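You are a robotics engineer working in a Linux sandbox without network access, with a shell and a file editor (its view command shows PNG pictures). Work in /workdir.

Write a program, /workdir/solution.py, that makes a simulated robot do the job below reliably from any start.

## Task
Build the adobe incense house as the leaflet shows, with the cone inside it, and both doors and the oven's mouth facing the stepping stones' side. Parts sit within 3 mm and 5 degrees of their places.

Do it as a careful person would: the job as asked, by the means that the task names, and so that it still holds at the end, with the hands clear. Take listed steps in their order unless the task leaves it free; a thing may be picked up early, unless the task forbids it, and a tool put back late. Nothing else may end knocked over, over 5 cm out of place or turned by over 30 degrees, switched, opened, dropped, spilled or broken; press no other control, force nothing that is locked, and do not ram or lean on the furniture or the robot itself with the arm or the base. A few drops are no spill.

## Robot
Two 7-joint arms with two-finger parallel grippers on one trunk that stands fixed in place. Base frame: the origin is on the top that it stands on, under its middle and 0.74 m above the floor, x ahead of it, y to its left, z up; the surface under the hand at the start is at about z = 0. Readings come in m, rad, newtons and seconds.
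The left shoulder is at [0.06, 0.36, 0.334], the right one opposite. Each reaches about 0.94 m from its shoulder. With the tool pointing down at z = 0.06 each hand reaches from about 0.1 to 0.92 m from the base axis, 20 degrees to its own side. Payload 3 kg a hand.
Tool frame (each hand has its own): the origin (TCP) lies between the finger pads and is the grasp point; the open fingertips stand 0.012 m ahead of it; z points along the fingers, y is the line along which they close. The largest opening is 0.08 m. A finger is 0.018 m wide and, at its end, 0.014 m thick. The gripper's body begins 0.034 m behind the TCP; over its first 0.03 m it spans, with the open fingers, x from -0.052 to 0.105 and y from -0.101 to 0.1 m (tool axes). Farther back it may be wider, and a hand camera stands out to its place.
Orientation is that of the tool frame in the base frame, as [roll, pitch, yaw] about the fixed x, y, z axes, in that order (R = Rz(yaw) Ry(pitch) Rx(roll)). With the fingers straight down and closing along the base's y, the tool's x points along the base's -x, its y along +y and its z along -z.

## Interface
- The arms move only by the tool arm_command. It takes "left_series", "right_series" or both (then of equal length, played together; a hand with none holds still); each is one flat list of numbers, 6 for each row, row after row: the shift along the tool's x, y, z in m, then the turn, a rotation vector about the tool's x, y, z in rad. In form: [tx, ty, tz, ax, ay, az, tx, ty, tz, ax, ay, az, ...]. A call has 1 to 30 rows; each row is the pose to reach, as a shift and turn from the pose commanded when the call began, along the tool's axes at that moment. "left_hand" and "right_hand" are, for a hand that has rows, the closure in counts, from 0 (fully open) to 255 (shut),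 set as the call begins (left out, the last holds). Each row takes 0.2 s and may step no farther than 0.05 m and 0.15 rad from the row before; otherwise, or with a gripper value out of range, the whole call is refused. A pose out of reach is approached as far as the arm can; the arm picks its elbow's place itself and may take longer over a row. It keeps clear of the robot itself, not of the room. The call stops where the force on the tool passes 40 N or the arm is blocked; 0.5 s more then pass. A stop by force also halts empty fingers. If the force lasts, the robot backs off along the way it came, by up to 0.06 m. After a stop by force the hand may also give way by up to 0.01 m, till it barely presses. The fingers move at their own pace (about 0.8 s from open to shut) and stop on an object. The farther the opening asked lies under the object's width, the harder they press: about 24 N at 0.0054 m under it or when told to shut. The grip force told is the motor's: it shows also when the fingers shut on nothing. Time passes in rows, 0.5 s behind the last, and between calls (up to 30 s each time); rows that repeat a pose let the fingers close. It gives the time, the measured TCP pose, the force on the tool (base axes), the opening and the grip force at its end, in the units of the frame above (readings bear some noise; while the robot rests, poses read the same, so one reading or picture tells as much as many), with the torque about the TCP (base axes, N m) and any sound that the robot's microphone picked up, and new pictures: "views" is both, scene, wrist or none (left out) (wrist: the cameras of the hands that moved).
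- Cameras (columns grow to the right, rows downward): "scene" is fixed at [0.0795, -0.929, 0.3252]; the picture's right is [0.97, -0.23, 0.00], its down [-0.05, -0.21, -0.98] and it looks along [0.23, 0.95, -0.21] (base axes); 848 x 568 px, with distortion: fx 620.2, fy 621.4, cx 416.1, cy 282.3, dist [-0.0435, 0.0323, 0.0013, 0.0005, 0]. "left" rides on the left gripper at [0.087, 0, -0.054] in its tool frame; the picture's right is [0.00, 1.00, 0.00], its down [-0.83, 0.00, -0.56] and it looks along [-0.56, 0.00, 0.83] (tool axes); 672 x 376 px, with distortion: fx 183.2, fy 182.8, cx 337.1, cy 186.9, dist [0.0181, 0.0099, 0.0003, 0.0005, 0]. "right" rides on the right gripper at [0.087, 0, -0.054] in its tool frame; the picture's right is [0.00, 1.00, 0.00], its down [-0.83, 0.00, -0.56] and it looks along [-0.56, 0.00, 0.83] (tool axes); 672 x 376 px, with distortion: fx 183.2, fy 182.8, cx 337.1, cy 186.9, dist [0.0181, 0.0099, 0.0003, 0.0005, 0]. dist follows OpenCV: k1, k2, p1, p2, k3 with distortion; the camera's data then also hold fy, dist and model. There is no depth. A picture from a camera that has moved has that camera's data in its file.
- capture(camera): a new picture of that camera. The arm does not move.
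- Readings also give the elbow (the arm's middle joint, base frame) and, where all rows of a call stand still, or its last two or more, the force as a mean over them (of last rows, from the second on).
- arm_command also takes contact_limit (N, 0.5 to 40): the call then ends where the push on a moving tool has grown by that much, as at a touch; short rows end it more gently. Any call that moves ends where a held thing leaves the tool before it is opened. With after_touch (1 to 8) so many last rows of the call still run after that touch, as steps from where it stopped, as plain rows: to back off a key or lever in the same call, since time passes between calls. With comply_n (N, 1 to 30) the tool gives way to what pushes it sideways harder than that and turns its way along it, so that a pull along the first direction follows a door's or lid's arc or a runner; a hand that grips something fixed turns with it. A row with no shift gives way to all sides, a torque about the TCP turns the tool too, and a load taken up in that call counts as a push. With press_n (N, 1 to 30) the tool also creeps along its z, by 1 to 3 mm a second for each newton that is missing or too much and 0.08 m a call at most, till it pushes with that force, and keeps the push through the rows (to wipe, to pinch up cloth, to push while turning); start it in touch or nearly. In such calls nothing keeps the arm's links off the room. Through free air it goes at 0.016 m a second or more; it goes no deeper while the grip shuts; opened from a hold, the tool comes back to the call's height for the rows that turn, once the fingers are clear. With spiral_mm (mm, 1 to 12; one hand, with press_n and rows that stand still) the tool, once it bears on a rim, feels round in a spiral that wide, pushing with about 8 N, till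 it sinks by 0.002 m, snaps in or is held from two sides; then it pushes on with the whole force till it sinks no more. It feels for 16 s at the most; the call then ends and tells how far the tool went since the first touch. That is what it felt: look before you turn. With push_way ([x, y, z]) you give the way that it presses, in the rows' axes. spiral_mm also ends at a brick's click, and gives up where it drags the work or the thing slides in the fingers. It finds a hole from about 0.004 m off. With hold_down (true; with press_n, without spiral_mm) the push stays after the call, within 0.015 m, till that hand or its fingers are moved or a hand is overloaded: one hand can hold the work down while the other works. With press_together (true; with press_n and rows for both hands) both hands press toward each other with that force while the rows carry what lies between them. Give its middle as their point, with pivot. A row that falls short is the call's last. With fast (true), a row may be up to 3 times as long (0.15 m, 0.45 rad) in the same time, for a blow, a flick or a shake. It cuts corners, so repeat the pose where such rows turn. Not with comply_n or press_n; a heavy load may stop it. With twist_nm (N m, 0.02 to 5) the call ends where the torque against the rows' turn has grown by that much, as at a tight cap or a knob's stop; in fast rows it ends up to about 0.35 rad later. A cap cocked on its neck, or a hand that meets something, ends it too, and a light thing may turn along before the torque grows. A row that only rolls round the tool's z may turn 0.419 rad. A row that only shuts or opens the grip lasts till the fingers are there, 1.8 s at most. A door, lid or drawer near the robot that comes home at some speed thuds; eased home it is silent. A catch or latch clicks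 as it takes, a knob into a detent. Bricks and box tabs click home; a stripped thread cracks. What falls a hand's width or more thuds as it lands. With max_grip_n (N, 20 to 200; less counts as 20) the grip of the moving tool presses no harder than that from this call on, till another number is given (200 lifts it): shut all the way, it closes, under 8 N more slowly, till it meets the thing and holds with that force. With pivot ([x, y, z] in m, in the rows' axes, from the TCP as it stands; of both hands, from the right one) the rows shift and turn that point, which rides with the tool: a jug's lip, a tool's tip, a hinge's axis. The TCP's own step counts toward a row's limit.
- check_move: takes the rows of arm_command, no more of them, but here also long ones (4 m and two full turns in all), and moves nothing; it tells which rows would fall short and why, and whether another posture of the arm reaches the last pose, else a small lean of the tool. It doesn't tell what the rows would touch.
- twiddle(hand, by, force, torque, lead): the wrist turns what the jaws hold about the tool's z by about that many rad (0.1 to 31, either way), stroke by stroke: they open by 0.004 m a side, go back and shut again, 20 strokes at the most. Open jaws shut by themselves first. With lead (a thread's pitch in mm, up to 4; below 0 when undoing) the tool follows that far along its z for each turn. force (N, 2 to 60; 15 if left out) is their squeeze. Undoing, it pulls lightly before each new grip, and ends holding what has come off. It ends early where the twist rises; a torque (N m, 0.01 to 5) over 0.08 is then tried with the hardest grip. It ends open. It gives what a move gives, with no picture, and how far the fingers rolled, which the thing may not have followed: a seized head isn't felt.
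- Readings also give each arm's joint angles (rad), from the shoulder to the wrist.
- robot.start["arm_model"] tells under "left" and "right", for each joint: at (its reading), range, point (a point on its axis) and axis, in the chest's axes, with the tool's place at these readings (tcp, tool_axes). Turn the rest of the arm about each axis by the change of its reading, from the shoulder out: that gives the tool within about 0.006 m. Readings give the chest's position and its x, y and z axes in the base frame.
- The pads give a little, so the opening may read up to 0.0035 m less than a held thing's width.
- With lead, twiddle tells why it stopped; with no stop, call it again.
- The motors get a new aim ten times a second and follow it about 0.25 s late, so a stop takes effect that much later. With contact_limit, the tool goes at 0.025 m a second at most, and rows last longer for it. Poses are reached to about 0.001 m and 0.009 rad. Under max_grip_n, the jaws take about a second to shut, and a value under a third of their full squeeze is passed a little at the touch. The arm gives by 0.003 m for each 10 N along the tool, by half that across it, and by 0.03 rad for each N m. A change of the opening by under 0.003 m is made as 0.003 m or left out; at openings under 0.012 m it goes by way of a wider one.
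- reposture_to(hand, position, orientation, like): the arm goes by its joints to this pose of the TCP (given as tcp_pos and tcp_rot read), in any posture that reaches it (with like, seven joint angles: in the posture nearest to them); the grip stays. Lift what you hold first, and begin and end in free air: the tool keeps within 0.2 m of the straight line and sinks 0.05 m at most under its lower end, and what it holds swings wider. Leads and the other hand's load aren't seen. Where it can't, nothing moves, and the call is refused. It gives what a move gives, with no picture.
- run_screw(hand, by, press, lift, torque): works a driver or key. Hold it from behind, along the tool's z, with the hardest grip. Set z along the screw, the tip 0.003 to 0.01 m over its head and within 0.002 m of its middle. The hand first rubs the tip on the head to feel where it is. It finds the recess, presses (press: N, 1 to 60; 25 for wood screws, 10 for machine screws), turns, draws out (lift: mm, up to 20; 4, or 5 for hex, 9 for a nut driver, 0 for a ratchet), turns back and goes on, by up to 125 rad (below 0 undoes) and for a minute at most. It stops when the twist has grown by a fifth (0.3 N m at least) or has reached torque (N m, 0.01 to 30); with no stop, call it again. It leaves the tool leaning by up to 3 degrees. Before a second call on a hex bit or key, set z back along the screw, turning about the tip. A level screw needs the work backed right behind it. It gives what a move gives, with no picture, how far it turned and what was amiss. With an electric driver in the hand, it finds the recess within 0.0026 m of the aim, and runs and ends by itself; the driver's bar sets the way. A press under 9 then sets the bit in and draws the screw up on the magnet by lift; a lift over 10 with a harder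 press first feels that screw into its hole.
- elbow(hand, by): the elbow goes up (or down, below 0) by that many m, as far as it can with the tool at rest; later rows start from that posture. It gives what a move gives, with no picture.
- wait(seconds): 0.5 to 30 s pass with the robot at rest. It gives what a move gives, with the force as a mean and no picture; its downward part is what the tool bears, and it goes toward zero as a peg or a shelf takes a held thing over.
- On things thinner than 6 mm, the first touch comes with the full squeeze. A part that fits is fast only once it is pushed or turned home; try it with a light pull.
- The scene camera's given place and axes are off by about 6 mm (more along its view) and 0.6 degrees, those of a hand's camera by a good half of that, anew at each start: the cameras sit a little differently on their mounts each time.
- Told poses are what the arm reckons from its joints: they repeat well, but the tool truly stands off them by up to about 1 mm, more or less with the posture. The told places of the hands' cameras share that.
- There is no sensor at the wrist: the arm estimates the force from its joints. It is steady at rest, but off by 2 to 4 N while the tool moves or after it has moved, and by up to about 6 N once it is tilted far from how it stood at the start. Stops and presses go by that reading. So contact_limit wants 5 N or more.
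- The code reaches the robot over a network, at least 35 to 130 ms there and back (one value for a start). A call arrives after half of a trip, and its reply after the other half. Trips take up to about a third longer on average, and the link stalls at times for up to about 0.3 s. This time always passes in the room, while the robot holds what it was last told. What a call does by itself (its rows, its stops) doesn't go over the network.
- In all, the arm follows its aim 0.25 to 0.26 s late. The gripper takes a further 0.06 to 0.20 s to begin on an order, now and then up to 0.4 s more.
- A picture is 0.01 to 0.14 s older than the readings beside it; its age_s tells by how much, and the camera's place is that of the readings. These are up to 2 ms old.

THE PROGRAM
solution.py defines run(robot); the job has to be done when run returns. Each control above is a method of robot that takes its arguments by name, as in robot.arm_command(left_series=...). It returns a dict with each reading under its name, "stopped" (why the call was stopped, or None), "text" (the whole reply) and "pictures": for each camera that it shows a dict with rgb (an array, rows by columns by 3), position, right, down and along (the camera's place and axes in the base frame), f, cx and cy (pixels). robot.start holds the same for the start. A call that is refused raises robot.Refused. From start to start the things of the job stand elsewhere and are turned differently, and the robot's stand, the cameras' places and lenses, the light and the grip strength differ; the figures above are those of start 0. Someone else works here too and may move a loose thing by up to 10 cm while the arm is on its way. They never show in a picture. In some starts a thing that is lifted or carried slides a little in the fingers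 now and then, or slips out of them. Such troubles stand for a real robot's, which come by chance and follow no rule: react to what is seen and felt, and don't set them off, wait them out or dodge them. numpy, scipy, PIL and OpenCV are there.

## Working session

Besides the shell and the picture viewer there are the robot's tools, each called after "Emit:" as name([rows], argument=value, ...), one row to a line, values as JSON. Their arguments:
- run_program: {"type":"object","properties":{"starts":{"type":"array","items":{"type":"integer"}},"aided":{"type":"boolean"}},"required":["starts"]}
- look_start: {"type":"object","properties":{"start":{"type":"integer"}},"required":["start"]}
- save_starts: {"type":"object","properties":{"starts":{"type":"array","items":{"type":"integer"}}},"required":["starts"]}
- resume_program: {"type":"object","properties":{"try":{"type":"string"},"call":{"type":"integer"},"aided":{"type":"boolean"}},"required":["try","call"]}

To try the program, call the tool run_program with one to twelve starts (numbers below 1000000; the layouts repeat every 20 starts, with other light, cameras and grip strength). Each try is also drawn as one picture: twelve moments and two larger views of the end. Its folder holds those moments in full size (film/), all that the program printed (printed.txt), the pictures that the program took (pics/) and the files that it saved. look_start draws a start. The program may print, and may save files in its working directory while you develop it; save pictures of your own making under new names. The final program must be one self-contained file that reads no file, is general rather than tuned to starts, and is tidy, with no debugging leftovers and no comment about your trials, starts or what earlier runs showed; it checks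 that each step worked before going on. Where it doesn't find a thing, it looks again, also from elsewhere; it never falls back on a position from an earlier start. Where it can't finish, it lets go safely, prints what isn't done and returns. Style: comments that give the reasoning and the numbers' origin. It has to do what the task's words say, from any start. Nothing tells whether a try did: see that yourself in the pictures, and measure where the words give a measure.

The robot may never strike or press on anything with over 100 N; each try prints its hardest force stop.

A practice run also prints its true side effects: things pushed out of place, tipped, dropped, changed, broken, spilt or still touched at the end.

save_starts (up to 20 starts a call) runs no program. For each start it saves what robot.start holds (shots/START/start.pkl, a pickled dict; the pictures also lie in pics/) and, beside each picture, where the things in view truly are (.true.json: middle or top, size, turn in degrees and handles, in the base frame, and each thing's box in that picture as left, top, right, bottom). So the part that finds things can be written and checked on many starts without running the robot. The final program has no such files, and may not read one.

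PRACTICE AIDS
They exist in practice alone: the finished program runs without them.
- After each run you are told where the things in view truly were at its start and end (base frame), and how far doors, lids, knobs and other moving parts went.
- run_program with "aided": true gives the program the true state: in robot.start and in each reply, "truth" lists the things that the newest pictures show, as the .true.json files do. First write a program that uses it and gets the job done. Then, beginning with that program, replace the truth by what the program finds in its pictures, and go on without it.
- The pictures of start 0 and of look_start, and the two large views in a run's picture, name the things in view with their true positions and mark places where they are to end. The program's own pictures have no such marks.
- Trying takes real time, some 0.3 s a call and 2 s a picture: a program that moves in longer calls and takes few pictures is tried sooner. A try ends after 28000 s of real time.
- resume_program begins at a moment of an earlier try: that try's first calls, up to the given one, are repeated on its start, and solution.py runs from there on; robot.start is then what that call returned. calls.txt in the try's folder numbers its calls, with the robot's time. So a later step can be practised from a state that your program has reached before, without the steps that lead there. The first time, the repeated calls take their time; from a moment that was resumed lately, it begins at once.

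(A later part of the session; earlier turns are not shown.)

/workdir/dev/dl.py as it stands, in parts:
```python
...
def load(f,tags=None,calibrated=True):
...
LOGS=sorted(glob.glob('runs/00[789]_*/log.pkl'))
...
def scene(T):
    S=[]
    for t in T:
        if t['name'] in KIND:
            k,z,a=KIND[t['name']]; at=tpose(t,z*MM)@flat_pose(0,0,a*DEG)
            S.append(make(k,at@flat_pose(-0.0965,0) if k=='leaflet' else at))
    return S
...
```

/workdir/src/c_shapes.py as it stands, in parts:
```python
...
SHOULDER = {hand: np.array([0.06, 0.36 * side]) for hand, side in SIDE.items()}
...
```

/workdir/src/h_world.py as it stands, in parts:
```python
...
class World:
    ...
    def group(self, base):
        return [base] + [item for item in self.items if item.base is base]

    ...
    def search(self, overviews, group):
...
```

```bash
cd /workdir; ls runs; ls runs/010_start1 runs/010_start1/film; cat tr.py; python3 tr.py | head -80
```

```text
002_start3
003_start3
004_start0
005_start1
006_start1
007_start13
007_start14
007_start2
007_start7
008_start0
008_start10
008_start4
009_start21
009_start23
009_start25
009_start26
009_start28
009_start29
009_start31
009_start32
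009_start35
009_start36
009_start37
009_start38
010_start1
011_start0
011_start1
runs/010_start1:
calls.txt
film
film.png
pics
printed.txt
rec.pkl
solution.py

runs/010_start1/film:
00_0s.png
01_22s.png
02_54s.png
03_83s.png
04_112s.png
05_153s.png
06_203s.png
07_252s.png
08_318s.png
09_394s.png
10_525s.png
11_629s.png
import json,glob,pickle
for s in range(20):
    T={}
    for f in glob.glob(f'shots/{s}/pics/*.true.json'):
        for t in json.load(open(f))['things']:
            T[(t['name'],tuple(t['centre']))]=t
    d=pickle.load(open(f'shots/{s}/start.pkl','rb'))
    print('==',s,d['left_tcp_pos'],d['right_tcp_pos'],d['pictures']['scene']['position'],d['pictures']['scene']['along'],d['pictures']['left']['f'])
    print('; '.join(f"{k[0].replace('incense ','').replace('clay ','')} {k[1][0]},{k[1][1]} {T[k]['yaw']:.0f}" for k in sorted(T)))
== 0 [0.5371, 0.2192, 0.3266] [0.5916, -0.327, 0.2896] [ 0.0795 -0.929   0.3252] [ 0.2267  0.9504 -0.2128] 183.2
adobe house leaflet 0.581,-0.042 -87; cactus 0.411,0.053 150; yard plinth 0.269,-0.019 -92; dome oven 0.392,-0.131 -114; door wall 0.305,0.186 -81; extruder barrel 0.385,-0.42 -90; flat roof 0.502,-0.318 -152; cone 0.479,0.198 120; holder 0.186,0.329 -169; plain wall 0.348,0.193 -81; roof beam 0.235,-0.244 3; roof beam 0.237,-0.282 3; roof beam 0.239,-0.32 3; short wall 0.385,0.236 -81; short wall 0.397,0.165 -81; upper room 0.136,-0.136 35
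== 1 [0.5137, 0.4323, 0.2479] [0.5398, -0.0198, 0.347] [-0.0956 -0.0046  0.8869] [ 0.4377 -0.0314 -0.8986] 183.2
adobe house leaflet 0.639,0.032 -91; chimney pot 0.371,-0.157 161; cactus 0.312,-0.208 108; yard plinth 0.277,0.029 31; dome oven 0.445,-0.168 -54; door wall 0.361,0.235 -90; flat roof 0.515,-0.305 -92; cone 0.256,0.187 -19; holder 0.244,0.258 -85; plain wall 0.405,0.235 -90; roof beam 0.174,-0.15 30; roof beam 0.193,-0.182 30; roof beam 0.212,-0.215 30; short wall 0.449,0.199 -90; short wall 0.449,0.271 -90; upper room 0.417,0.375 34
== 2 [0.4849, 0.0209, 0.3227] [0.5731, -0.3602, 0.3223] [ 0.0556 -0.9098  0.4619] [ 0.2876  0.8729 -0.3941] 183.2
adobe house leaflet 0.526,-0.23 -87; chimney pot 0.356,-0.396 63; yard plinth 0.21,-0.13 -92; door wall 0.276,0.073 -91; extruder barrel 0.335,-0.52 -90; flat roof 0.359,-0.305 -98; holder 0.174,0.099 -76; plain wall 0.32,0.073 -91; roof beam 0.208,-0.366 -32; roof beam 0.228,-0.334 -32; roof beam 0.249,-0.302 -32; short wall 0.364,0.037 -91; short wall 0.365,0.109 -91; slotted drying block 0.32,0.073 -91; upper room 0.377,-0.07 -6
== 3 [0.633, 0.2244, 0.2396] [0.6177, -0.2879, 0.3281] [-0.039  -0.0181  1.003 ] [ 0.3849 -0.0415 -0.922 ] 183.2
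adobe house leaflet 0.635,-0.114 -89; chimney pot 0.241,0.176 -112; cactus 0.406,-0.161 39; yard plinth 0.214,-0.023 86; dome oven 0.475,-0.065 -42; door wall 0.383,0.113 -118; flat roof 0.367,-0.269 122; cone 0.312,0.276 -41; holder 0.125,0.151 -124; plain wall 0.422,0.092 -118; roof beam 0.224,-0.296 -2; roof beam 0.225,-0.258 -2; roof beam 0.226,-0.22 -2; short wall 0.444,0.04 -118; short wall 0.477,0.104 -118; upper room 0.356,-0.063 116
== 4 [0.487, 0.4631, 0.3295] [0.5398, -0.0194, 0.2548] [0.0596 0.1726 1.0895] [ 0.1077 -0.1539 -0.9822] 183.2
adobe house leaflet 0.589,-0.004 -90; chimney pot 0.118,0.187 157; cactus 0.344,-0.166 -8; yard plinth 0.2,0.029 -97; dome oven 0.356,-0.271 92; door wall 0.336,0.168 -88; flat roof 0.367,0.016 -31; cone 0.429,0.349 47; holder 0.329,-0.068 160; plain wall 0.38,0.17 -88; roof beam 0.15,-0.249 -16; roof beam 0.161,-0.213 -16; roof beam 0.171,-0.177 -16; short wall 0.423,0.207 -88; short wall 0.425,0.135 -88; upper room 0.176,0.192 -132
== 5 [0.5227, 0.4043, 0.2764] [0.5979, -0.0699, 0.2988] [ 0.1183 -0.7692  0.3442] [ 0.3184  0.9128 -0.2558] 183.2
adobe house leaflet 0.632,-0.008 -92; chimney pot 0.448,-0.032 -1; cactus 0.319,-0.273 10; yard plinth 0.294,-0.002 -92; dome oven 0.413,0.039 -19; door wall 0.247,0.264 -86; flat roof 0.456,-0.204 101; cone 0.514,0.291 -75; holder 0.142,0.111 -7; plain wall 0.291,0.268 -86; roof beam 0.265,-0.145 2; roof beam 0.267,-0.183 2; roof beam 0.268,-0.221 2; short wall 0.332,0.307 -86; short wall 0.337,0.235 -86; upper room 0.407,0.22 -83
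== 6 [0.4905, 0.4665, 0.312] [0.6654, -0.1174, 0.3056] [-0.6699  1.953   0.6693] [ 0.4328 -0.8694 -0.2383] 183.2
adobe house leaflet 0.634,0.02 -90; candle 0.347,0.709 -90; cactus 0.454,-0.137 150; yard plinth 0.318,0.036 -86; dome oven 0.438,0.004 -161; door wall 0.347,0.234 -86; flat roof 0.433,-0.206 -171; holder 0.442,0.387 138; plain wall 0.391,0.237 -86; roof beam 0.131,-0.159 36; roof beam 0.153,-0.19 36; roof beam 0.175,-0.221 36; short wall 0.433,0.275 -86; short wall 0.437,0.203 -86; slotted drying block 0.391,0.237 -86; upper room 0.201,0.294 -70
== 7 [0.5501, 0.1817, 0.3085] [0.5272, -0.3517, 0.2535] [0.1379 0.8026 0.3147] [ 0.2814 -0.9408 -0.1892] 183.2
chimney pot 0.363,-0.063 -46; cactus 0.392,0.035 -14; yard plinth 0.207,-0.045 -6; coil die 0.424,-0.56 -90; dome oven 0.362,-0.146 -168; door wall 0.301,0.184 -68; extruder barrel 0.435,-0.47 -90; flat roof 0.416,-0.327 75; holder 0.141,0.079 27; plain wall 0.342,0.2 -68; roof beam 0.174,-0.246 0; roof beam 0.174,-0.208 0; roof beam 0.174,-0.17 0; short wall 0.369,0.25 -68; short wall 0.396,0.184 -68; upper room 0.422,-0.225 -27
== 8 [0.5327, 0.4085, 0.2655] [0.5571, -0.051, 0.3057] [ 0.1268 -0.7334  0.3754] [ 0.3277  0.8887 -0.3206] 183.2
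adobe house leaflet 0.617,-0.048 -84; chimney pot 0.469,-0.079 -24; yard plinth 0.276,-0.017 19; dome oven 0.446,0.102 -125; door wall 0.268,0.274 -99; flat roof 0.449,-0.169 -102; cone 0.43,0.247 -131; holder 0.337,0.426 -77; plain wall 0.312,0.268 -99; roof beam 0.297,-0.174 5; roof beam 0.3,-0.212 5; roof beam 0.304,-0.249 5; short wall 0.35,0.226 -99; short wall 0.361,0.297 -99; slotted drying block 0.312,0.268 -99; upper room 0.241,0.149 0
== 9 [0.5616, 0.2142, 0.2869] [0.5565, -0.1993, 0.3259] [ 0.0583 -0.123   1.013 ] [ 0.2637  0.1449 -0.9537] 183.2
adobe house leaflet 0.633,-0.091 -92; chimney pot 0.31,0.135 35; cactus 0.438,-0.274 38; yard plinth 0.263,-0.086 -70; dome oven 0.324,-0.386 -170; door wall 0.385,0.151 -69; flat roof 0.435,-0.166 149; cone 0.46,-0.023 -139; holder 0.41,-0.075 -61; plain wall 0.426,0.167 -69; roof beam 0.296,-0.325 -4; roof beam 0.299,-0.287 -4; roof beam 0.301,-0.249 -4; short wall 0.455,0.216 -69; short wall 0.48,0.148 -69; upper room 0.282,0.214 -48
== 10 [0.4921, 0.2665, 0.2726] [0.5446, -0.1317, 0.2803] [0.1238 0.0236 1.0473] [ 0.1163  0.0326 -0.9927] 183.2
adobe house leaflet 0.64,0.011 -91; chimney pot 0.233,0.182 163; cactus 0.139,-0.158 -71; yard plinth 0.195,0.017 -72; dome oven 0.384,-0.084 41; door wall 0.335,0.276 -93; flat roof 0.448,-0.251 6; cone 0.381,0.113 -133; holder 0.488,0.279 101; plain wall 0.379,0.273 -93; roof beam 0.329,-0.228 -7; roof beam 0.333,-0.19 -7; roof beam 0.338,-0.153 -7; short wall 0.421,0.235 -93; short wall 0.425,0.307 -93; upper room 0.46,-0.139 -16
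== 11 [0.5833, 0.3179, 0.2537] [0.6111, -0.3, 0.3391] [-0.2107 -0.1342  1.3519] [ 0.3671  0.0724 -0.9274] 183.2
chimney pot 0.332,-0.013 4; cactus 0.477,-0.089 107; yard plinth 0.192,-0.044 -176; dome oven 0.433,0.024 144; door wall 0.38,0.164 -105; flat roof 0.448,-0.183 -128; cone 0.533,0.226 168; holder 0.306,0.166 12; plain wall 0.423,0.153 -105; roof beam 0.216,-0.21 18; roof beam 0.228,-0.246 18; roof beam 0.24,-0.282 18; short wall 0.456,0.107 -105; short wall 0.475,0.177 -105; slotted drying block 0.423,0.153 -105; upper room 0.369,-0.072 115
== 12 [0.6507, 0.1704, 0.3058] [0.4429, -0.2817, 0.2548] [-0.0139 -0.9254  0.4564] [ 0.2829  0.8921 -0.3524] 183.2
chimney pot 0.471,-0.192 -150; cactus 0.416,-0.251 -13; yard plinth 0.303,-0.084 -95; dome oven 0.43,-0.096 35; door wall 0.369,0.14 -98; extruder barrel 0.435,-0.47 -90; flat roof 0.425,-0.376 8; cone 0.3,0.116 10; holder 0.29,0.067 76; plain wall 0.413,0.134 -98; roof beam 0.234,-0.266 27; roof beam 0.251,-0.3 27; roof beam 0.268,-0.334 27; short wall 0.451,0.092 -98; short wall 0.462,0.163 -98; upper room 0.178,-0.012 35
== 13 [0.6162, 0.1686, 0.2693] [0.5455, -0.2737, 0.3281] [0.1267 0.7318 0.4582] [ 0.3668 -0.8351 -0.4099] 183.2
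adobe house leaflet 0.622,-0.075 -90; chimney pot 0.116,0.039 30; cactus 0.484,-0.311 73; yard plinth 0.28,-0.084 -91; dome oven 0.432,-0.168 45; door wall 0.39,0.098 -90; flat roof 0.445,-0.4 -3; cone 0.315,0.198 70; holder 0.371,0.266 155; plain wall 0.434,0.098 -90; roof beam 0.278,-0.23 1; roof beam 0.279,-0.306 1; roof beam 0.279,-0.268 1; short wall 0.478,0.062 -90; short wall 0.478,0.134 -90; upper room 0.478,-0.038 74
== 14 [0.4897, 0.2693, 0.3084] [0.6432, -0.2705, 0.2448] [ 0.0361 -0.8027  0.3978] [ 0.4987  0.8089 -0.3116] 183.2
chimney pot 0.481,0.07 34; cactus 0.522,-0.328 155; yard plinth 0.258,0.011 -81; dome oven 0.324,-0.286 -30; door wall 0.283,0.304 -94; extruder barrel 0.435,-0.37 -90; flat roof 0.408,-0.014 -90; cone 0.493,0.159 128; holder 0.41,0.133 -166; plain wall 0.327,0.301 -94; roof beam 0.221,-0.262 -11; roof beam 0.228,-0.224 -11; roof beam 0.236,-0.187 -11; short wall 0.368,0.261 -94; short wall 0.374,0.333 -94; upper room 0.428,-0.16 44
== 15 [0.4319, 0.5067, 0.3479] [0.5179, 0.0087, 0.3404] [-0.1423  0.1112  1.4108] [ 0.255  -0.0475 -0.9658] 183.2
adobe house leaflet 0.543,0.037 -90; chimney pot 0.396,-0.011 -115; cactus 0.317,-0.275 -145; yard plinth 0.258,0.008 -103; dome oven 0.38,-0.209 169; door wall 0.262,0.224 -79; flat roof 0.3,-0.177 -90; cone 0.246,0.349 22; holder 0.071,0.219 -59; plain wall 0.305,0.233 -79; roof beam 0.154,-0.227 -11; roof beam 0.162,-0.19 -11; roof beam 0.169,-0.152 -11; short wall 0.341,0.277 -79; short wall 0.355,0.206 -79; upper room 0.173,0.168 109
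== 16 [0.5752, 0.3473, 0.2488] [0.5946, -0.1077, 0.2571] [-0.1801  0.0662  1.2996] [ 0.4053 -0.0252 -0.9138] 183.2
adobe house leaflet 0.639,0.019 -91; chimney pot 0.486,0.009 98; cactus 0.409,-0.048 -159; yard plinth 0.247,-0.026 -1; dome oven 0.393,0.107 -67; door wall 0.388,0.279 -121; flat roof 0.414,-0.215 -22; cone 0.269,0.144 69; holder 0.499,-0.069 -22; plain wall 0.426,0.256 -121; roof beam 0.262,-0.244 -19; roof beam 0.275,-0.209 -19; roof beam 0.287,-0.173 -19; short wall 0.445,0.202 -121; short wall 0.482,0.264 -121; upper room 0.281,0.244 -57
== 17 [0.642, 0.1973, 0.2499] [0.4927, -0.2427, 0.3435] [ 0.073 -0.891  0.542] [ 0.2072  0.8703 -0.4468] 183.2
adobe house leaflet 0.625,-0.075 -87; chimney pot 0.129,-0.204 -16; cactus 0.476,-0.135 -65; yard plinth 0.303,-0.1 -89; dome oven 0.425,-0.037 -70; door wall 0.301,0.181 -70; flat roof 0.495,-0.364 23; cone 0.234,0.208 101; holder 0.202,0.067 94; plain wall 0.343,0.196 -70; ribbed drying board 0.361,-0.324 -75; roof beam 0.352,-0.287 15; roof beam 0.361,-0.324 15; roof beam 0.371,-0.36 15; short wall 0.372,0.245 -70; short wall 0.396,0.177 -70
== 18 [0.533, 0.2397, 0.2526] [0.5222, -0.2382, 0.2489] [-0.09   -1.1512  0.5488] [ 0.2985  0.8929 -0.3372] 183.2
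chimney pot 0.25,0.094 -68; cactus 0.441,-0.326 35; yard plinth 0.225,-0.057 74; dome oven 0.46,-0.015 -82; door wall 0.365,0.146 -53; flat roof 0.461,-0.209 64; cone 0.259,0.18 -13; holder 0.369,-0.078 -104; plain wall 0.4,0.172 -53; roof beam 0.283,-0.27 34; roof beam 0.304,-0.302 34; roof beam 0.326,-0.333 34; short wall 0.414,0.227 -53; short wall 0.457,0.17 -53; slotted drying block 0.4,0.172 -53; upper room 0.439,-0.104 46
== 19 [0.5413, 0.398, 0.2693] [0.5925, -0.1099, 0.2421] [-0.0131 -0.9691  0.7984] [ 0.2476  0.8017 -0.544 ] 183.2
adobe house leaflet 0.6,-0.013 -89; chimney pot 0.404,0.045 -23; cactus 0.456,0.06 128; yard plinth 0.295,0.02 -90; dome oven 0.397,-0.213 131; door wall 0.334,0.286 -88; flat roof 0.43,-0.099 -23; holder 0.221,0.213 29; plain wall 0.378,0.288 -88; roof beam 0.189,-0.182 21; roof beam 0.203,-0.217 21; roof beam 0.216,-0.253 21; short wall 0.42,0.325 -88; short wall 0.423,0.253 -88; slotted drying block 0.378,0.288 -88; upper room 0.552,0.252 74
```

View /workdir/start0/pics/000_scene.png

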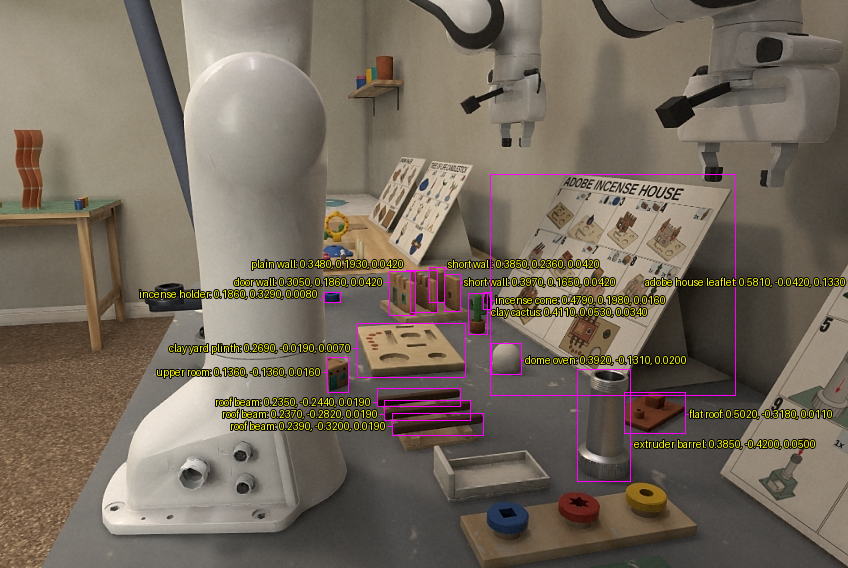

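```bash
cd /workdir && cat > dev/t19.py <<'E'
import pickle,re,collections,numpy as np
for d in ('011_start0','011_start1'):
    C=pickle.load(open(f'runs/{d}/checks.pkl','rb'))
    print(d,len(C)); 
    seen=collections.Counter()
    for tag,rows,txt in C:
        if txt: 
            k=re.sub(r'[-\d.]+','#',str(txt))
            if not seen[k] and len(seen)<8: print(tag,txt)
            seen[k]+=1
    print(len(seen))
E
python3 dev/t19.py | cut -c1-900
```

```text
011_start0 264
('own', 10, 0.02, -150, 0) row 26, 27, 28, 29 (row 26: joint 4, 6 at its end (1 is at the shoulder); short by 0.012 m and 0.017 rad; no clear posture reaches the last pose from here; it does with the tool turned by [0.035, 0.524, 0.0] rad about the base axes)
('own', 10, 0.02, -150, -24) row 26, 27, 28, 29 (row 26: the arm would meet the robot's body; short by 0.009 m and 0.0 rad; no clear posture reaches the last pose from here)
('own', 10, 0.02, -150, 24) row 27, 28, 29 (row 27: the arm would meet the robot's body; short by 0.006 m and 0.0 rad; no clear posture reaches the last pose from here; it does with the tool turned by [0.035, 0.471, -0.209] rad about the base axes)
('own', 10, 0.02, -120, 0) row 26, 27, 28, 29 (row 26: the arm would meet the robot's body; short by 0.004 m and 0.0 rad; no clear posture reaches the last pose from here; it does with the tool turned by [-0.227, 0.471, 0.0] rad about the base axes)
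('own', 10, 0.02, -120, -24) row 28, 29 (row 28: the arm would meet the robot's body; short by 0.013 m and 0.0 rad; no clear posture reaches the last pose from here; it does with the tool turned by [-0.209, 0.436, 0.209] rad about the base axes)
('own', 10, 0.02, -90, 0) row 29 (row 29: the arm would meet the robot's body; short by 0.005 m and 0.0 rad; no clear posture reaches the last pose from here; it does with the tool turned by [-0.209, 0.157, 0.0] rad about the base axes)
('own', 10, 0.02, -90, 24) row 25, 26, 27, 28, 29 (row 25: the arm would meet the robot's body; short by 0.009 m and 0.0 rad; no clear posture reaches the last pose from here; it does with the tool turned by [-0.07, 0.489, -0.157] rad about the base axes)
('own', 10, 0.02, -60, 24) row 24, 25, 26, 27, 28, 29 (row 24: the arm would meet the robot's body; short by 0.01 m and 0.0 rad; no clear posture reaches the last pose from here)
60
011_start1 219
('other', -15, 0.02, -150, 0) row 20, 21, 22, 23, 24, 25, 26, 27, 28, 29 (row 20: the arm would meet the robot's body; short by 0.006 m and 0.0 rad; no clear posture reaches the last pose from here)
('other', -15, 0.02, -90, 0) row 24, 25, 26, 27, 28, 29 (row 24: the arm would meet the robot's body; short by 0.013 m and 0.0 rad; no clear posture reaches the last pose from here)
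('other', -15, 0.02, -60, 0) row 21, 22, 23, 24, 25, 26, 27, 28, 29 (row 21: the arm would meet the robot's body; short by 0.011 m and 0.0 rad; no clear posture reaches the last pose from here)
('other', -15, 0.02, 0, 0) row 23, 24, 25, 26, 27, 28, 29 (row 23: the arm would meet the robot's body; short by 0.005 m and 0.0 rad; no clear posture reaches the last pose from here)
('other', -15, 0.02, 30, 0) row 25, 26, 27, 28, 29 (row 25: the arm would meet the robot's body; short by 0.007 m and 0.0 rad; no clear posture reaches the last pose from here)
('other', -15, 0.02, 60, 0) row 3, 4, 5, 6, 7, 8, 9, 10, 11, 12, 13, 14, 15, 16, 17, 18, 19, 20, 21, 22, 23, 24, 25, 26, 27, 28, 29 (row 3: the arm would meet the robot's body; short by 0.099 m and 1.518 rad; no clear posture reaches the last pose from here)
('other', -15, 0.02, 150, 0) row 2, 3, 4, 5, 6, 7, 8, 9, 10, 11, 12, 13, 14, 15, 16, 17, 18, 19, 20, 21, 22, 23, 24, 25, 26, 27, 28, 29 (row 2: the arm would meet the robot's body; short by 0.077 m and 1.065 rad; no clear posture reaches the last pose from here)
('other', -15, 0.1, -150, 0) row 18, 19, 20, 21, 22, 23, 24, 25, 26, 27, 28, 29 (row 18: the arm would meet the other arm; short by 0.013 m and 0.0 rad; no clear posture reaches the last pose from here)
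49
```

```bash
cd /workdir && cat > dev/t19.py <<'E'
import pickle,re,collections,numpy as np
def first(txt):
    if not txt: return None,''
    m=re.search(r'\(row (\d+): ([^;]*)',txt); w=m.group(2)
    c='b' if 'body' in w else 'o' if 'other' in w else 'j'+''.join(re.findall(r'\d',w.split('at its')[0])) if 'joint' in w else 's' if 'itself' in w else '?'+w
    return int(m.group(1)),c
T=collections.OrderedDict()
for d in ('011_start0','011_start1'):
    for tag,rows,txt in pickle.load(open(f'runs/{d}/checks.pkl','rb')):
        n,c=first(txt)
        if tag[0]=='turn':
            key=tag[:3]; v='   ok' if n is None else f'{(n-5)*8*tag[4]:4d}{c}'; T.setdefault(key,[]).append(f'p{tag[3]}:{v:8s}')
        else:
            ctr={'own':(0.06,-0.36),'other':(0.06,0.36),'trunk':(0,0)}[tag[0]]
            if n is None: v=f'<{np.linalg.norm(rows[-1][:2]-ctr)*100:.0f}'
            elif n<=4: v='--'+c
            else: v=f'{np.linalg.norm(rows[n-2][:2]-ctr)*100:.0f}{c}'
            T.setdefault((tag[0],tag[1],tag[2],tag[4]),[]).append(f'{v:7s}')
print(' '*26,''.join(f'{h:<7d}' for h in range(-150,151,30)))
for k,v in T.items(): print(f'{str(k):26s}',''.join(v))
E
python3 dev/t19.py; python3 -c "
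import pickle
d=pickle.load(open('shots/0/start.pkl','rb'))
for h in ('left','right'):
    print(h)
    m=d['arm_model'][h]
    print(m if not isinstance(m,dict) else {k:v for k,v in m.items()})
print(d.keys())
"
```

```text
                           -150   -120   -90    -60    -30    0      30     60     90     120    150    
('own', 10, 0.02, 0)       21j46  21b    18b    21j46  21b    <17    21b    20b    <17    --j27  <17    
('own', 10, 0.02, -24)     21b    19b    <17    19b    18b    <17    20b    22b    20j4   --j7   21b    
('own', 10, 0.02, 24)      20b    21b    22b    23b    23b    21b    22b    19j4   <17    --j27  32b    
('own', 10, 0.18, 0)       26b    26b    26b    26b    26b    26b    26b    26b    26b    --j27  33b    
('own', 10, 0.18, -24)     27j4   22b    19b    18b    <17    19j24  22j24  28b    32j4   --j7   33j4   
('own', 10, 0.18, 24)      22j24  27j24  32j4   33j4   33j4   31j4   27j4   22b    19b    --j27  32b    
('own', 45, 0.02, 0)       21b    21b    18b    22b    22b    <17    21b    21b    --b    --b    --b    
('own', 45, 0.02, -24)     21b    20b    <17    19b    18b    <17    20b    22b    --j7   --j7   21b    
('own', 45, 0.02, 24)      20b    23j34  22b    23b    23b    21b    22b    20b    --b    --b    --b    
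('own', 45, 0.18, 0)       26j4   26j4   26j4   26j4   26j4   26j4   26j4   26j4   --b    --b    26j4   
('own', 45, 0.18, -24)     27j4   21j24  18b    <17    <17    19j24  23j24  28b    --j7   --j7   33j4   
('own', 45, 0.18, 24)      23j24  28j4   32j4   33j4   33j4   32j4   27j4   21j24  --b    --b    --b    
('own', 70, 0.02, 0)       22j46  --j17  29b    29b    29b    29b    29b    --j27  --j7   --b    --b    
('own', 70, 0.02, -24)     21b    20b    16j4   18b    18b    18b    20b    --j24  --j47  --b    --b    
('own', 70, 0.02, 24)      --j24  --j24  --j24  --j24  --j24  --j24  --b    --b    --j24  --j24  --b    
('own', 70, 0.18, 0)       30j47  27j4   27b    27b    27b    26j4   25j24  --j27  --j7   --b    --b    
('own', 70, 0.18, -24)     27j4   21j24  18b    17b    16j24  19j24  22j24  --j24  --j47  --b    --b    
('own', 70, 0.18, 24)      --j24  --j24  --j24  --j24  --j24  --j24  --b    --b    --j24  --j24  --b    
('own', 88, 0.02, 0)       --b    --b    --b    --b    --b    --j24  --b    --b    --b    --b    --b    
('own', 88, 0.02, -24)     --b    --b    --b    --b    --b    --b    --b    --b    --b    --b    --b    
('own', 88, 0.02, 24)      --b    --b    --b    --b    --j24  --b    --j24  --b    --b    --b    --b    
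('own', 88, 0.18, 0)       --b    --b    --b    --b    --b    --j24  --b    --b    --b    --b    --b    
('own', 88, 0.18, -24)     --b    --b    --b    --b    --b    --b    --b    --b    --b    --b    --b    
('own', 88, 0.18, 24)      --b    --b    --b    --b    --j24  --b    --j24  --b    --b    --b    --b    
('other', -15, 0.02, 0)    21b    21b    17b    20b    21b    18b    16b    --b    --b    --b    --b    
('other', -15, 0.1, 0)     23o    21o    18o    22o    22o    22o    20o    --b    --b    --b    --b    
('other', -15, 0.18, 0)    24o    22o    22o    22o    23o    21o    21o    --b    --b    --b    --b    
('other', -45, 0.02, 0)    21b    17b    21b    21b    17o    16o    17o    --b    --b    --b    --b    
('other', -45, 0.1, 0)     20o    20o    21b    21b    20o    20o    20o    --b    --b    --b    --b    
('other', -45, 0.18, 0)    20o    20o    22o    22o    20o    20o    20o    --b    --b    --b    --b    
('other', -70, 0.02, 0)    17b    21b    21b    17b    16b    16b    --b    --b    --b    --b    --j7   
('other', -70, 0.1, 0)     19o    21b    21b    19o    19o    19o    --b    --b    --b    --b    --j7   
('other', -70, 0.18, 0)    19o    22o    19o    19o    19o    19o    --b    --b    --b    --b    --j7   
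('trunk', -45, 0.02, 0)    --j24  --b    --b    --b    --j24  --j24  --j24  --b    --b    --b    --b    
('trunk', -45, 0.18, 0)    --j24  --b    --b    --b    --j24  --j24  --j24  --b    --b    --b    --b    
('trunk', 0, 0.02, 0)      9b     14b    10b    11b    14b    11b    9b     --b    --b    --b    --b    
('trunk', 0, 0.18, 0)      <5     10b    <5     <5     11b    <5     <5     --b    --b    --b    --b    
('trunk', 35, 0.02, 0)     14b    10b    14b    9b     11b    14b    --b    --b    --b    --b    --b    
('trunk', 35, 0.18, 0)     <5     8b     10b    <5     8b     10b    --b    --b    --b    --b    --b    
('turn', 0.14, -0.15)      p0: -24j24 p0:  24j24 p-24: -24b   p-24:  24b   p24: -24b   p24:  24b   
('turn', 0.14, -0.03)      p0: -24b   p0:  24b   p-24:  24b   p-24:   ok   p24: -24j24 p24:  24j24 
('turn', 0.14, 0.09)       p0:  24b   p0:   ok   p-24:  24b   p-24:   ok   p24: -24b   p24:  24b   
('turn', 0.24, -0.15)      p0:  56j7  p0:   ok   p-24:   ok   p-24:   ok   p24: -24j24 p24:  24j24 
('turn', 0.24, -0.03)      p0:  40j7  p0:   ok   p-24:   ok   p-24:   ok   p24: -16b   p24:  16b   
('turn', 0.24, 0.09)       p0:  32b   p0:   ok   p-24:  32b   p-24:   ok   p24:  32b   p24:-120j56 
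('turn', 0.34, -0.15)      p0:  64j7  p0:   ok   p-24:   ok   p-24:   ok   p24:  64b   p24:-152j56 
('turn', 0.34, -0.03)      p0:  56b   p0:   ok   p-24:   ok   p-24:   ok   p24:  56b   p24:-128j56 
('turn', 0.34, 0.09)       p0:  48b   p0:   ok   p-24:  48b   p-24:   ok   p24:  48b   p24:-112j56 
left
{'at': [0.20351, -0.14137, 0.08081, 2.24676, 0.01309, 1.0355, 0.27768], 'range': [[-2.86234, 2.86234], [-1.72788, 1.72788], [-2.86234, 2.86234], [0.10472, 3.03687], [-2.86234, 2.86234], [-0.57596, 3.12414], [-3.64774, 2.07694]], 'point': [[0.06, 0.36, 0.0], [0.06, 0.36, 0.0], [0.0164, 0.369, 0.3129], [0.0948, 0.346, 0.3245], [0.4527, 0.2432, 0.1997], [0.4527, 0.2432, 0.1997], [0.5374, 0.2192, 0.0927]], 'axis': [[0.0, 0.0, -1.0], [0.2021, 0.9794, 0.0], [0.1381, -0.0285, -0.99], [0.2797, 0.96, 0.0114], [-0.8275, 0.2351, 0.5098], [0.2734, 0.9619, 0.0002], [-0.0004, -0.0001, 1.0]], 'slides': [False, False, False, False, False, False, False], 'tcp': [0.5374, 0.2192, -0.0073], 'tool_axes': [[-1.0, -0.0008, -0.0004], [-0.0008, 1.0, 0.0001], [0.0004, 0.0001, -1.0]]}
right
{'at': [0.05027, 0.0007, 0.01152, 2.18306, -0.0007, 0.95766, 0.06213], 'range': [[-2.86234, 2.86234], [-1.72788, 1.72788], [-2.86234, 2.86234], [0.10472, 3.03687], [-2.86234, 2.86234], [-0.57596, 3.12414], [-3.64774, 2.07694]], 'point': [[0.06, -0.36, 0.0], [0.06, -0.36, 0.0], [0.0602, -0.36, 0.316], [0.1426, -0.3549, 0.316], [0.5034, -0.3326, 0.1626], [0.5034, -0.3326, 0.1626], [0.5913, -0.3272, 0.0556]], 'axis': [[0.0, 0.0, 1.0], [-0.0502, 0.9987, 0.0], [0.0007, 0.0, 1.0], [-0.0617, 0.9981, 0.0], [0.8164, 0.0505, -0.5753], [-0.0621, 0.9981, -0.0006], [0.0003, -0.0006, -1.0]], 'slides': [False, False, False, False, False, False, False], 'tcp': [0.5913, -0.3272, -0.0444], 'tool_axes': [[-1.0, 0.0, -0.0003], [0.0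, 1.0, -0.0006], [0.0003, -0.0006, -1.0]]}
dict_keys(['stopped', 'text', 'time_s', 'left_tcp_pos', 'left_tcp_rot', 'left_wrist_force', 'left_ft_torque', 'left_grip_width', 'left_grip_force', 'left_joint angles', 'left_elbow', 'right_tcp_pos', 'right_tcp_rot', 'right_wrist_force', 'right_ft_torque', 'right_grip_width', 'right_grip_force', 'right_joint angles', 'right_elbow', 'chest position', 'chest axes', 'pictures', 'arm_model'])
```

```bash
cd /workdir && cat dev/dl.py; grep -n "posture" runs/010_start1/printed.txt | head -5; tail -30 runs/010_start1/printed.txt | cut -c1-400; head -40 runs/010_start1/calls.txt | cut -c1-200
```

```text
import glob,pickle,sys,json,time
for f in sorted(glob.glob('/workdir/src/*.py')): exec(compile(open(f).read(),f,'exec'))
np.set_printoptions(precision=2,suppress=True,linewidth=200)
def vec(T): return np.r_[T[:3,3]*1000,Rotation.from_matrix(T[:3,:3]).as_rotvec()/DEG]
def draw(view,things,others=(),scale=2,crop=None,gain=1.2,edges=True):
    im=cv2.resize(np.clip(view.rgb[...,::-1]*float(gain),0,255).astype('uint8'),None,fx=scale,fy=scale,interpolation=cv2.INTER_CUBIC)
    allp=[]
    for t in things:
        o=visible_outline(view,t,[u for u in list(things)+list(others) if u is not t])
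        if not len(o[0]): continue
        px=view.project(apply(t.at,o[0])); n,tg,w=measure_edges(view,t,o,2); allp.append(px)
        for p,q,ww in zip(px,tg,w):
            ok=ww>0 and np.linalg.norm(p-q)<1.3
            cv2.circle(im,tuple(int(round(v*16)) for v in (p+0.5)*scale-0.5),10 if scale<3 else 16,(0,255,0) if ok else (255,0,255),-1,cv2.LINE_AA,4)
    if crop:
        c=np.vstack(allp) if allp else np.array([[336,188.]]); c=(c.min(0)+c.max(0))/2*scale
        im=cv2.getRectSubPix(im,crop,tuple(np.round(c)+0.5))
    return im
def sheet(ims,n,name='/workdir/pics/a.png'):
    ims=list(ims)+[np.zeros_like(ims[0])]*(-len(ims)%n)
    cv2.imwrite(name,np.vstack([np.hstack(ims[k:k+n]) for k in range(0,len(ims),n)]))
def truth_of(L):
    T={}
    for l in L:
        for t in l[2].get('truth',[]): T[(t['name'],tuple(t['centre']))]=t
    return list(T.values())
MS=np.r_[[5*MM]*3,[0.5*DEG]*3]; SS=np.r_[[0.3*MM]*3,[0.05*DEG]*3]
def calibrate_log(L,M=None,verbose=False):
    t=[t for t in truth_of(L) if 'plinth' in t['name']][0]
    M={h:Mount([r for _,hh,r in L if hh==h and h in r['pictures']][0],h) for h in SIDE}; out={}
    for h in SIDE:
        V=[View(r,hh,M[hh]) for tag,hh,r in L if tag in('calib','clay yard plinth') and hh==h and hh in r['pictures']]
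        P=Thing('plinth',PLINTH,flat_pose(*t['centre'][:2],t['yaw']*DEG))
        fr=Freedom([P],P.at,(0.01,0.01,0.0007),(0.15*DEG,0.15*DEG,0.1)); fit(V,[fr],reaches=(16,12,8,6,4,3,2,2),mount_spread=MS)
        out[h]=(V,P,fr)
        if verbose: print(h,vec(M[h].error),fr.total*([1000]*3+[57.3]*3),fr.seen,round(fr.support,2))
    return M,out
def ortho(v,T,o,ex,ey,ur,vr,res,grid=5,gain=1.3):
    us=np.arange(ur[0],ur[1],res); vs=np.arange(vr[1],vr[0],-res)
    u,w=np.meshgrid(us,vs); P=np.array(o)+u[...,None]*np.array(ex)+w[...,None]*np.array(ey)
    uv=v.project(apply(T,P*MM)).astype('f'); im=cv2.remap(np.ascontiguousarray(v.rgb[...,::-1]),uv[...,0],uv[...,1],cv2.INTER_CUBIC)
    im=np.clip(im*gain,0,255).astype('uint8'); ov=im.copy()
    for g in np.arange(np.ceil(ur[0]/grid),ur[1]/grid)*grid:
        x=int(round((g-ur[0])/res)); cv2.line(ov,(x,0),(x,im.shape[0]),(255,255,0) if g%10==0 else (128,128,128),1)
    for g in np.arange(np.ceil(vr[0]/grid),vr[1]/grid)*grid:
        y=int(round((vr[1]-g)/res)); cv2.line(ov,(0,y),(im.shape[1],y),(255,255,0) if g%10==0 else (128,128,128),1)
    im=cv2.addWeighted(im,0.75,ov,0.25,0)
    for g in np.arange(np.ceil(ur[0]/10),ur[1]/10)*10: cv2.putText(im,f'{g:.0f}',(int((g-ur[0])/res)+1,10),0,0.35,(0,255,255))
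    for g in np.arange(np.ceil(vr[0]/10),vr[1]/10)*10: cv2.putText(im,f'{g:.0f}',(0,int((vr[1]-g)/res)-1),0,0.35,(0,255,255))
    return im
def tpose(t,z=0): return flat_pose(*t['centre'][:2],t['yaw']*DEG,z)
X_,Y_,Z_=np.eye(3)
def load(f,tags=None,calibrated=True):
    C=pickle.load(open('/workdir/dev/cache.pkl','rb')); L=pickle.load(open(f,'rb'))
    M={h:Mount([r for _,hh,r in L if hh==h and h in r['pictures']][0],h) for h in SIDE}
    if calibrated:
        for h in M: M[h].error=C[f][0][h]
    V=[]
    for tag,h,r in L:
        if h in r['pictures'] and (tags is None or tag in tags):
            v=View(r,h,M[h]); v.tag=tag; V.append(v)
    return V,C[f][1]
LOGS=sorted(glob.glob('runs/00[789]_*/log.pkl'))
KIND={'clay yard plinth':('plinth',0,0),'door wall':('door wall',9,0),'plain wall':('plain wall',9,0),'short wall':('short wall',9,0),'roof beam':('beam',14,0),'flat roof':('roof',0,0),'upper room':('room',0,0),
'chimney pot':('chimney',0,0),'incense holder':('holder',0,0),'incense cone':('cone',0,0),'dome oven':('oven',0,0),'clay cactus':('cactus',0,0),'slotted drying block':('rack',0,0),'ribbed drying board':('board',0,90),
'extruder barrel':('barrel',0,0),'adobe house leaflet':('leaflet',0,90),'extruder leaflet':('leaflet',0,90)}
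def scene(T):
    S=[]
    for t in T:
        if t['name'] in KIND:
            k,z,a=KIND[t['name']]; at=tpose(t,z*MM)@flat_pose(0,0,a*DEG)
            S.append(make(k,at@flat_pose(-0.0965,0) if k=='leaflet' else at))
    return S
PLINTH=SHAPES['plinth']
1:     posture left [-0.74, -0.353, -0.012, 2.37, -0.003, 1.122, -0.248]
2:     posture right [-0.754, -0.353, 0.0, 2.374, 0.003, 1.119, -0.255]
4:     posture left [-0.764, -0.353, 0.01, 2.37, 0.003, 1.124, -0.251]
6:     posture right [-0.766, -0.349, 0.012, 2.37, 0.003, 1.124, -0.255]
26:     posture right [-0.782, -0.353, 0.024, 2.372, 0.014, 1.121, -0.264]
     trim [-0.0 0.2 0.1 -0.2 -0.0 0.2]
   grip beam 0.009 39.5 [0.3, -1.2, 1.0]
   check: left [241.9 -33.2 68.8 -58.8 12.1 0.0] row 1 (row 1: the arm would meet the other arm; short by 0.022 m and 0.0 rad; another posture of the arm reaches the last pose)
   check: left [191.2 50.6 68.6 -238.8 11.9 -0.0] row 1 (row 1: the arm would meet the other arm; short by 0.022 m and 0.0 rad; another posture of the arm reaches the last pose)
left beam: the hand cannot bring the beam to its place; looking again
   check: left [380.0 660.0 360.0 28.6 0.0 0.0] row 1 (row 1: the arm would meet the other arm; short by 0.021 m and 0.0 rad; another posture of the arm reaches the last pose)
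short [318.0 152.7 360.0 -62.5 0.0 0.0] [167.1 -242.3 158.2 -149.8 12.2 -0.1] time_s: 628.7
left_tcp_pos: [0.1671, -0.2423, 0.1582]
left_tcp_rot: [-3.14, 0.213, 0.527]
left_wrist_force: [0.3, -1.5, 0.2]
left_ft_torque: [0.03, 0.15, 0.08]
left_grip_width: 0.009
left_grip_force: 38.9
left_joint angles: [0.494, 0.614, 0.902, 2.021, -0.415, 0.7, -1.012]
left_elbow: [0.2261, 0.1969, 0.563]
left hand out of reach, approached as far as the arm can: row 3 (row 3: the arm would meet the other arm; short by 0.026 m and 0.0 rad)
right_tcp_pos: [0.3804, -0.6599, 0.3599]
right_tcp_rot: [-3.139, 0.002, 2.639]
right_wrist_force: [-0.3, -0.4, -0.1]
right_ft_torque: [0.04, 0.02, -0.01]
right_grip_width: 0.0204
right_grip_force: 0.1
right_joint angles: [-0.766, -0.353, 0.014, 2.372, 0.002, 1.119, -0.253]
right_elbow: [0.0379, -0.3371, 0.6589]
left joints allow a turn about the tool's z of: [0.349, -1.222]
chest position: [0.0, 0.0001, 0.334]
chest axes: [[1.0, 0.0, 0.0], [0.0, 1.0, 0.0], [0.0, 0.0, 1.0]]
head pan, tilt: [-0.072, 1.117]
Not done: the left arm fell short of its aim
real 746 cpu 47
1 4.0 s arm_command
2 5.3 s reposture_to
3 11.4 s arm_command
4 13.5 s reposture_to
5 15.7 s arm_command
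6 16.8 s wait
7 17.0 s capture
8 19.0 s arm_command
9 20.2 s wait
10 20.3 s capture
11 22.4 s arm_command
12 23.5 s wait
13 23.6 s capture
14 25.7 s arm_command
15 26.8 s wait
16 26.9 s capture
17 28.8 s arm_command
18 29.9 s wait
19 30.1 s capture
20 33.1 s arm_command
21 34.2 s wait
22 34.4 s capture
23 41.6 s arm_command
24 43.3 s arm_command
25 44.4 s wait
26 44.5 s capture
27 48.6 s arm_command
28 49.7 s wait
29 49.8 s capture
30 53.9 s arm_command
31 55.0 s wait
32 55.1 s capture
33 56.8 s arm_command
34 63.9 s arm_command
35 65.9 s arm_command
36 70.4 s reposture_to
37 72.6 s arm_command
38 73.7 s wait
39 73.9 s capture
40 75.9 s arm_command
```

```bash
cd /workdir && cat > dev/t20.py <<'E'
exec(open('/workdir/dev/dl.py').read())
C=pickle.load(open('/workdir/dev/cache.pkl','rb')); out={}
for f in LOGS:
    st=int(f.split('start')[1][:-8])%20
    out[st]={(t['name'],tuple(np.round(t['centre'][:2],2))):t for t in C[f][1]}
for s in range(20):
    T=out.setdefault(s,{})
    for f in glob.glob(f'shots/{s}/pics/*.true.json'):
        for t in json.load(open(f))['things']:
            if not any(k[0]==t['name'] and np.linalg.norm(np.array(k[1])-t['centre'][:2])<0.015 for k in T): T[(t['name'],tuple(np.round(t['centre'][:2],2)))]=t
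    S=scene(T.values()); names=[t.name for t in S]
    miss=[k for k,n in dict(plinth=1,rack=1,board=1,roof=1,room=1,chimney=1,holder=1,cone=1,oven=1,cactus=1,beam=3).items() if names.count(k)!=n]
    txt=[]
    for t in S:
        p=t.at[:2,3]; r=[np.linalg.norm(p-c) for c in (SHOULDER['left'],SHOULDER['right'],np.zeros(2))]
        if min(r[:2])<0.225 or r[2]<0.2: txt.append(f'{t.name}({p[0]:.3f},{p[1]:.3f}) {"LRT"[np.argmin(np.array(r)+[0,0,0.03])]}{min(r)*1000:.0f}')
    print(s,miss,'; '.join(txt))
pickle.dump({s:list(T.values()) for s,T in out.items()},open('dev/layouts.pkl','wb'))
E
python3 dev/t20.py
```

```text
0 [] beam(0.235,-0.244) R210; beam(0.237,-0.282) R193; beam(0.239,-0.320) R183; room(0.136,-0.136) T192; holder(0.186,0.329) L130; chimney(0.131,0.103) T167; board(0.237,-0.282) R193
1 [] beam(0.193,-0.182) R222; beam(0.213,-0.215) R211; holder(0.244,0.258) L210; board(0.193,-0.182) R222
2 [] beam(0.249,-0.302) R198; beam(0.228,-0.334) R170; beam(0.208,-0.366) R148; cone(0.110,-0.113) T158; oven(0.073,-0.242) R119; cactus(0.057,-0.130) T142; board(0.228,-0.334) R170
3 [] beam(0.226,-0.220) R217; beam(0.225,-0.258) R194; beam(0.224,-0.296) R176; holder(0.125,0.151) L196; board(0.225,-0.258) R194
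4 [] beam(0.171,-0.177) R214; beam(0.161,-0.213) R178; beam(0.150,-0.249) R143; room(0.176,0.192) L204; chimney(0.118,0.187) L182; board(0.161,-0.213) R178
5 [] door wall(0.247,0.264) L210; holder(0.142,0.112) T181
6 [] beam(0.131,-0.159) R206; beam(0.153,-0.190) R194; beam(0.175,-0.221) R180; room(0.201,0.294) L156; cone(0.165,0.002) T165; board(0.153,-0.190) R194
7 [] beam(0.174,-0.170) R222; beam(0.174,-0.208) R190; beam(0.174,-0.246) R161; holder(0.141,0.079) T162; board(0.174,-0.208) R190
8 [] cactus(0.088,-0.151) T175
9 [] 
10 [] plinth(0.195,0.017) T196; cactus(0.139,-0.158) R210
11 [] plinth(0.192,-0.044) T197; beam(0.216,-0.210) R216; beam(0.228,-0.246) R203; beam(0.240,-0.282) R196; board(0.228,-0.246) R203
12 [] beam(0.234,-0.266) R198; beam(0.251,-0.300) R200; beam(0.268,-0.334) R210; room(0.178,-0.012) T178; board(0.251,-0.300) R200
13 [] chimney(0.116,0.039) T122
14 [] beam(0.228,-0.224) R216; beam(0.221,-0.262) R188; board(0.228,-0.224) R216
15 [] beam(0.162,-0.190) R198; beam(0.154,-0.227) R163; room(0.173,0.168) L223; holder(0.071,0.219) L141; cone(0.246,0.349) L186; board(0.162,-0.190) R198
16 [] 
17 [] room(0.121,0.027) T124; chimney(0.129,-0.204) R171
18 [] 
19 ['board', 'cone'] beam(0.189,-0.182) R220; beam(0.203,-0.217) R202; beam(0.216,-0.253) R189; holder(0.221,0.213) L218
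```

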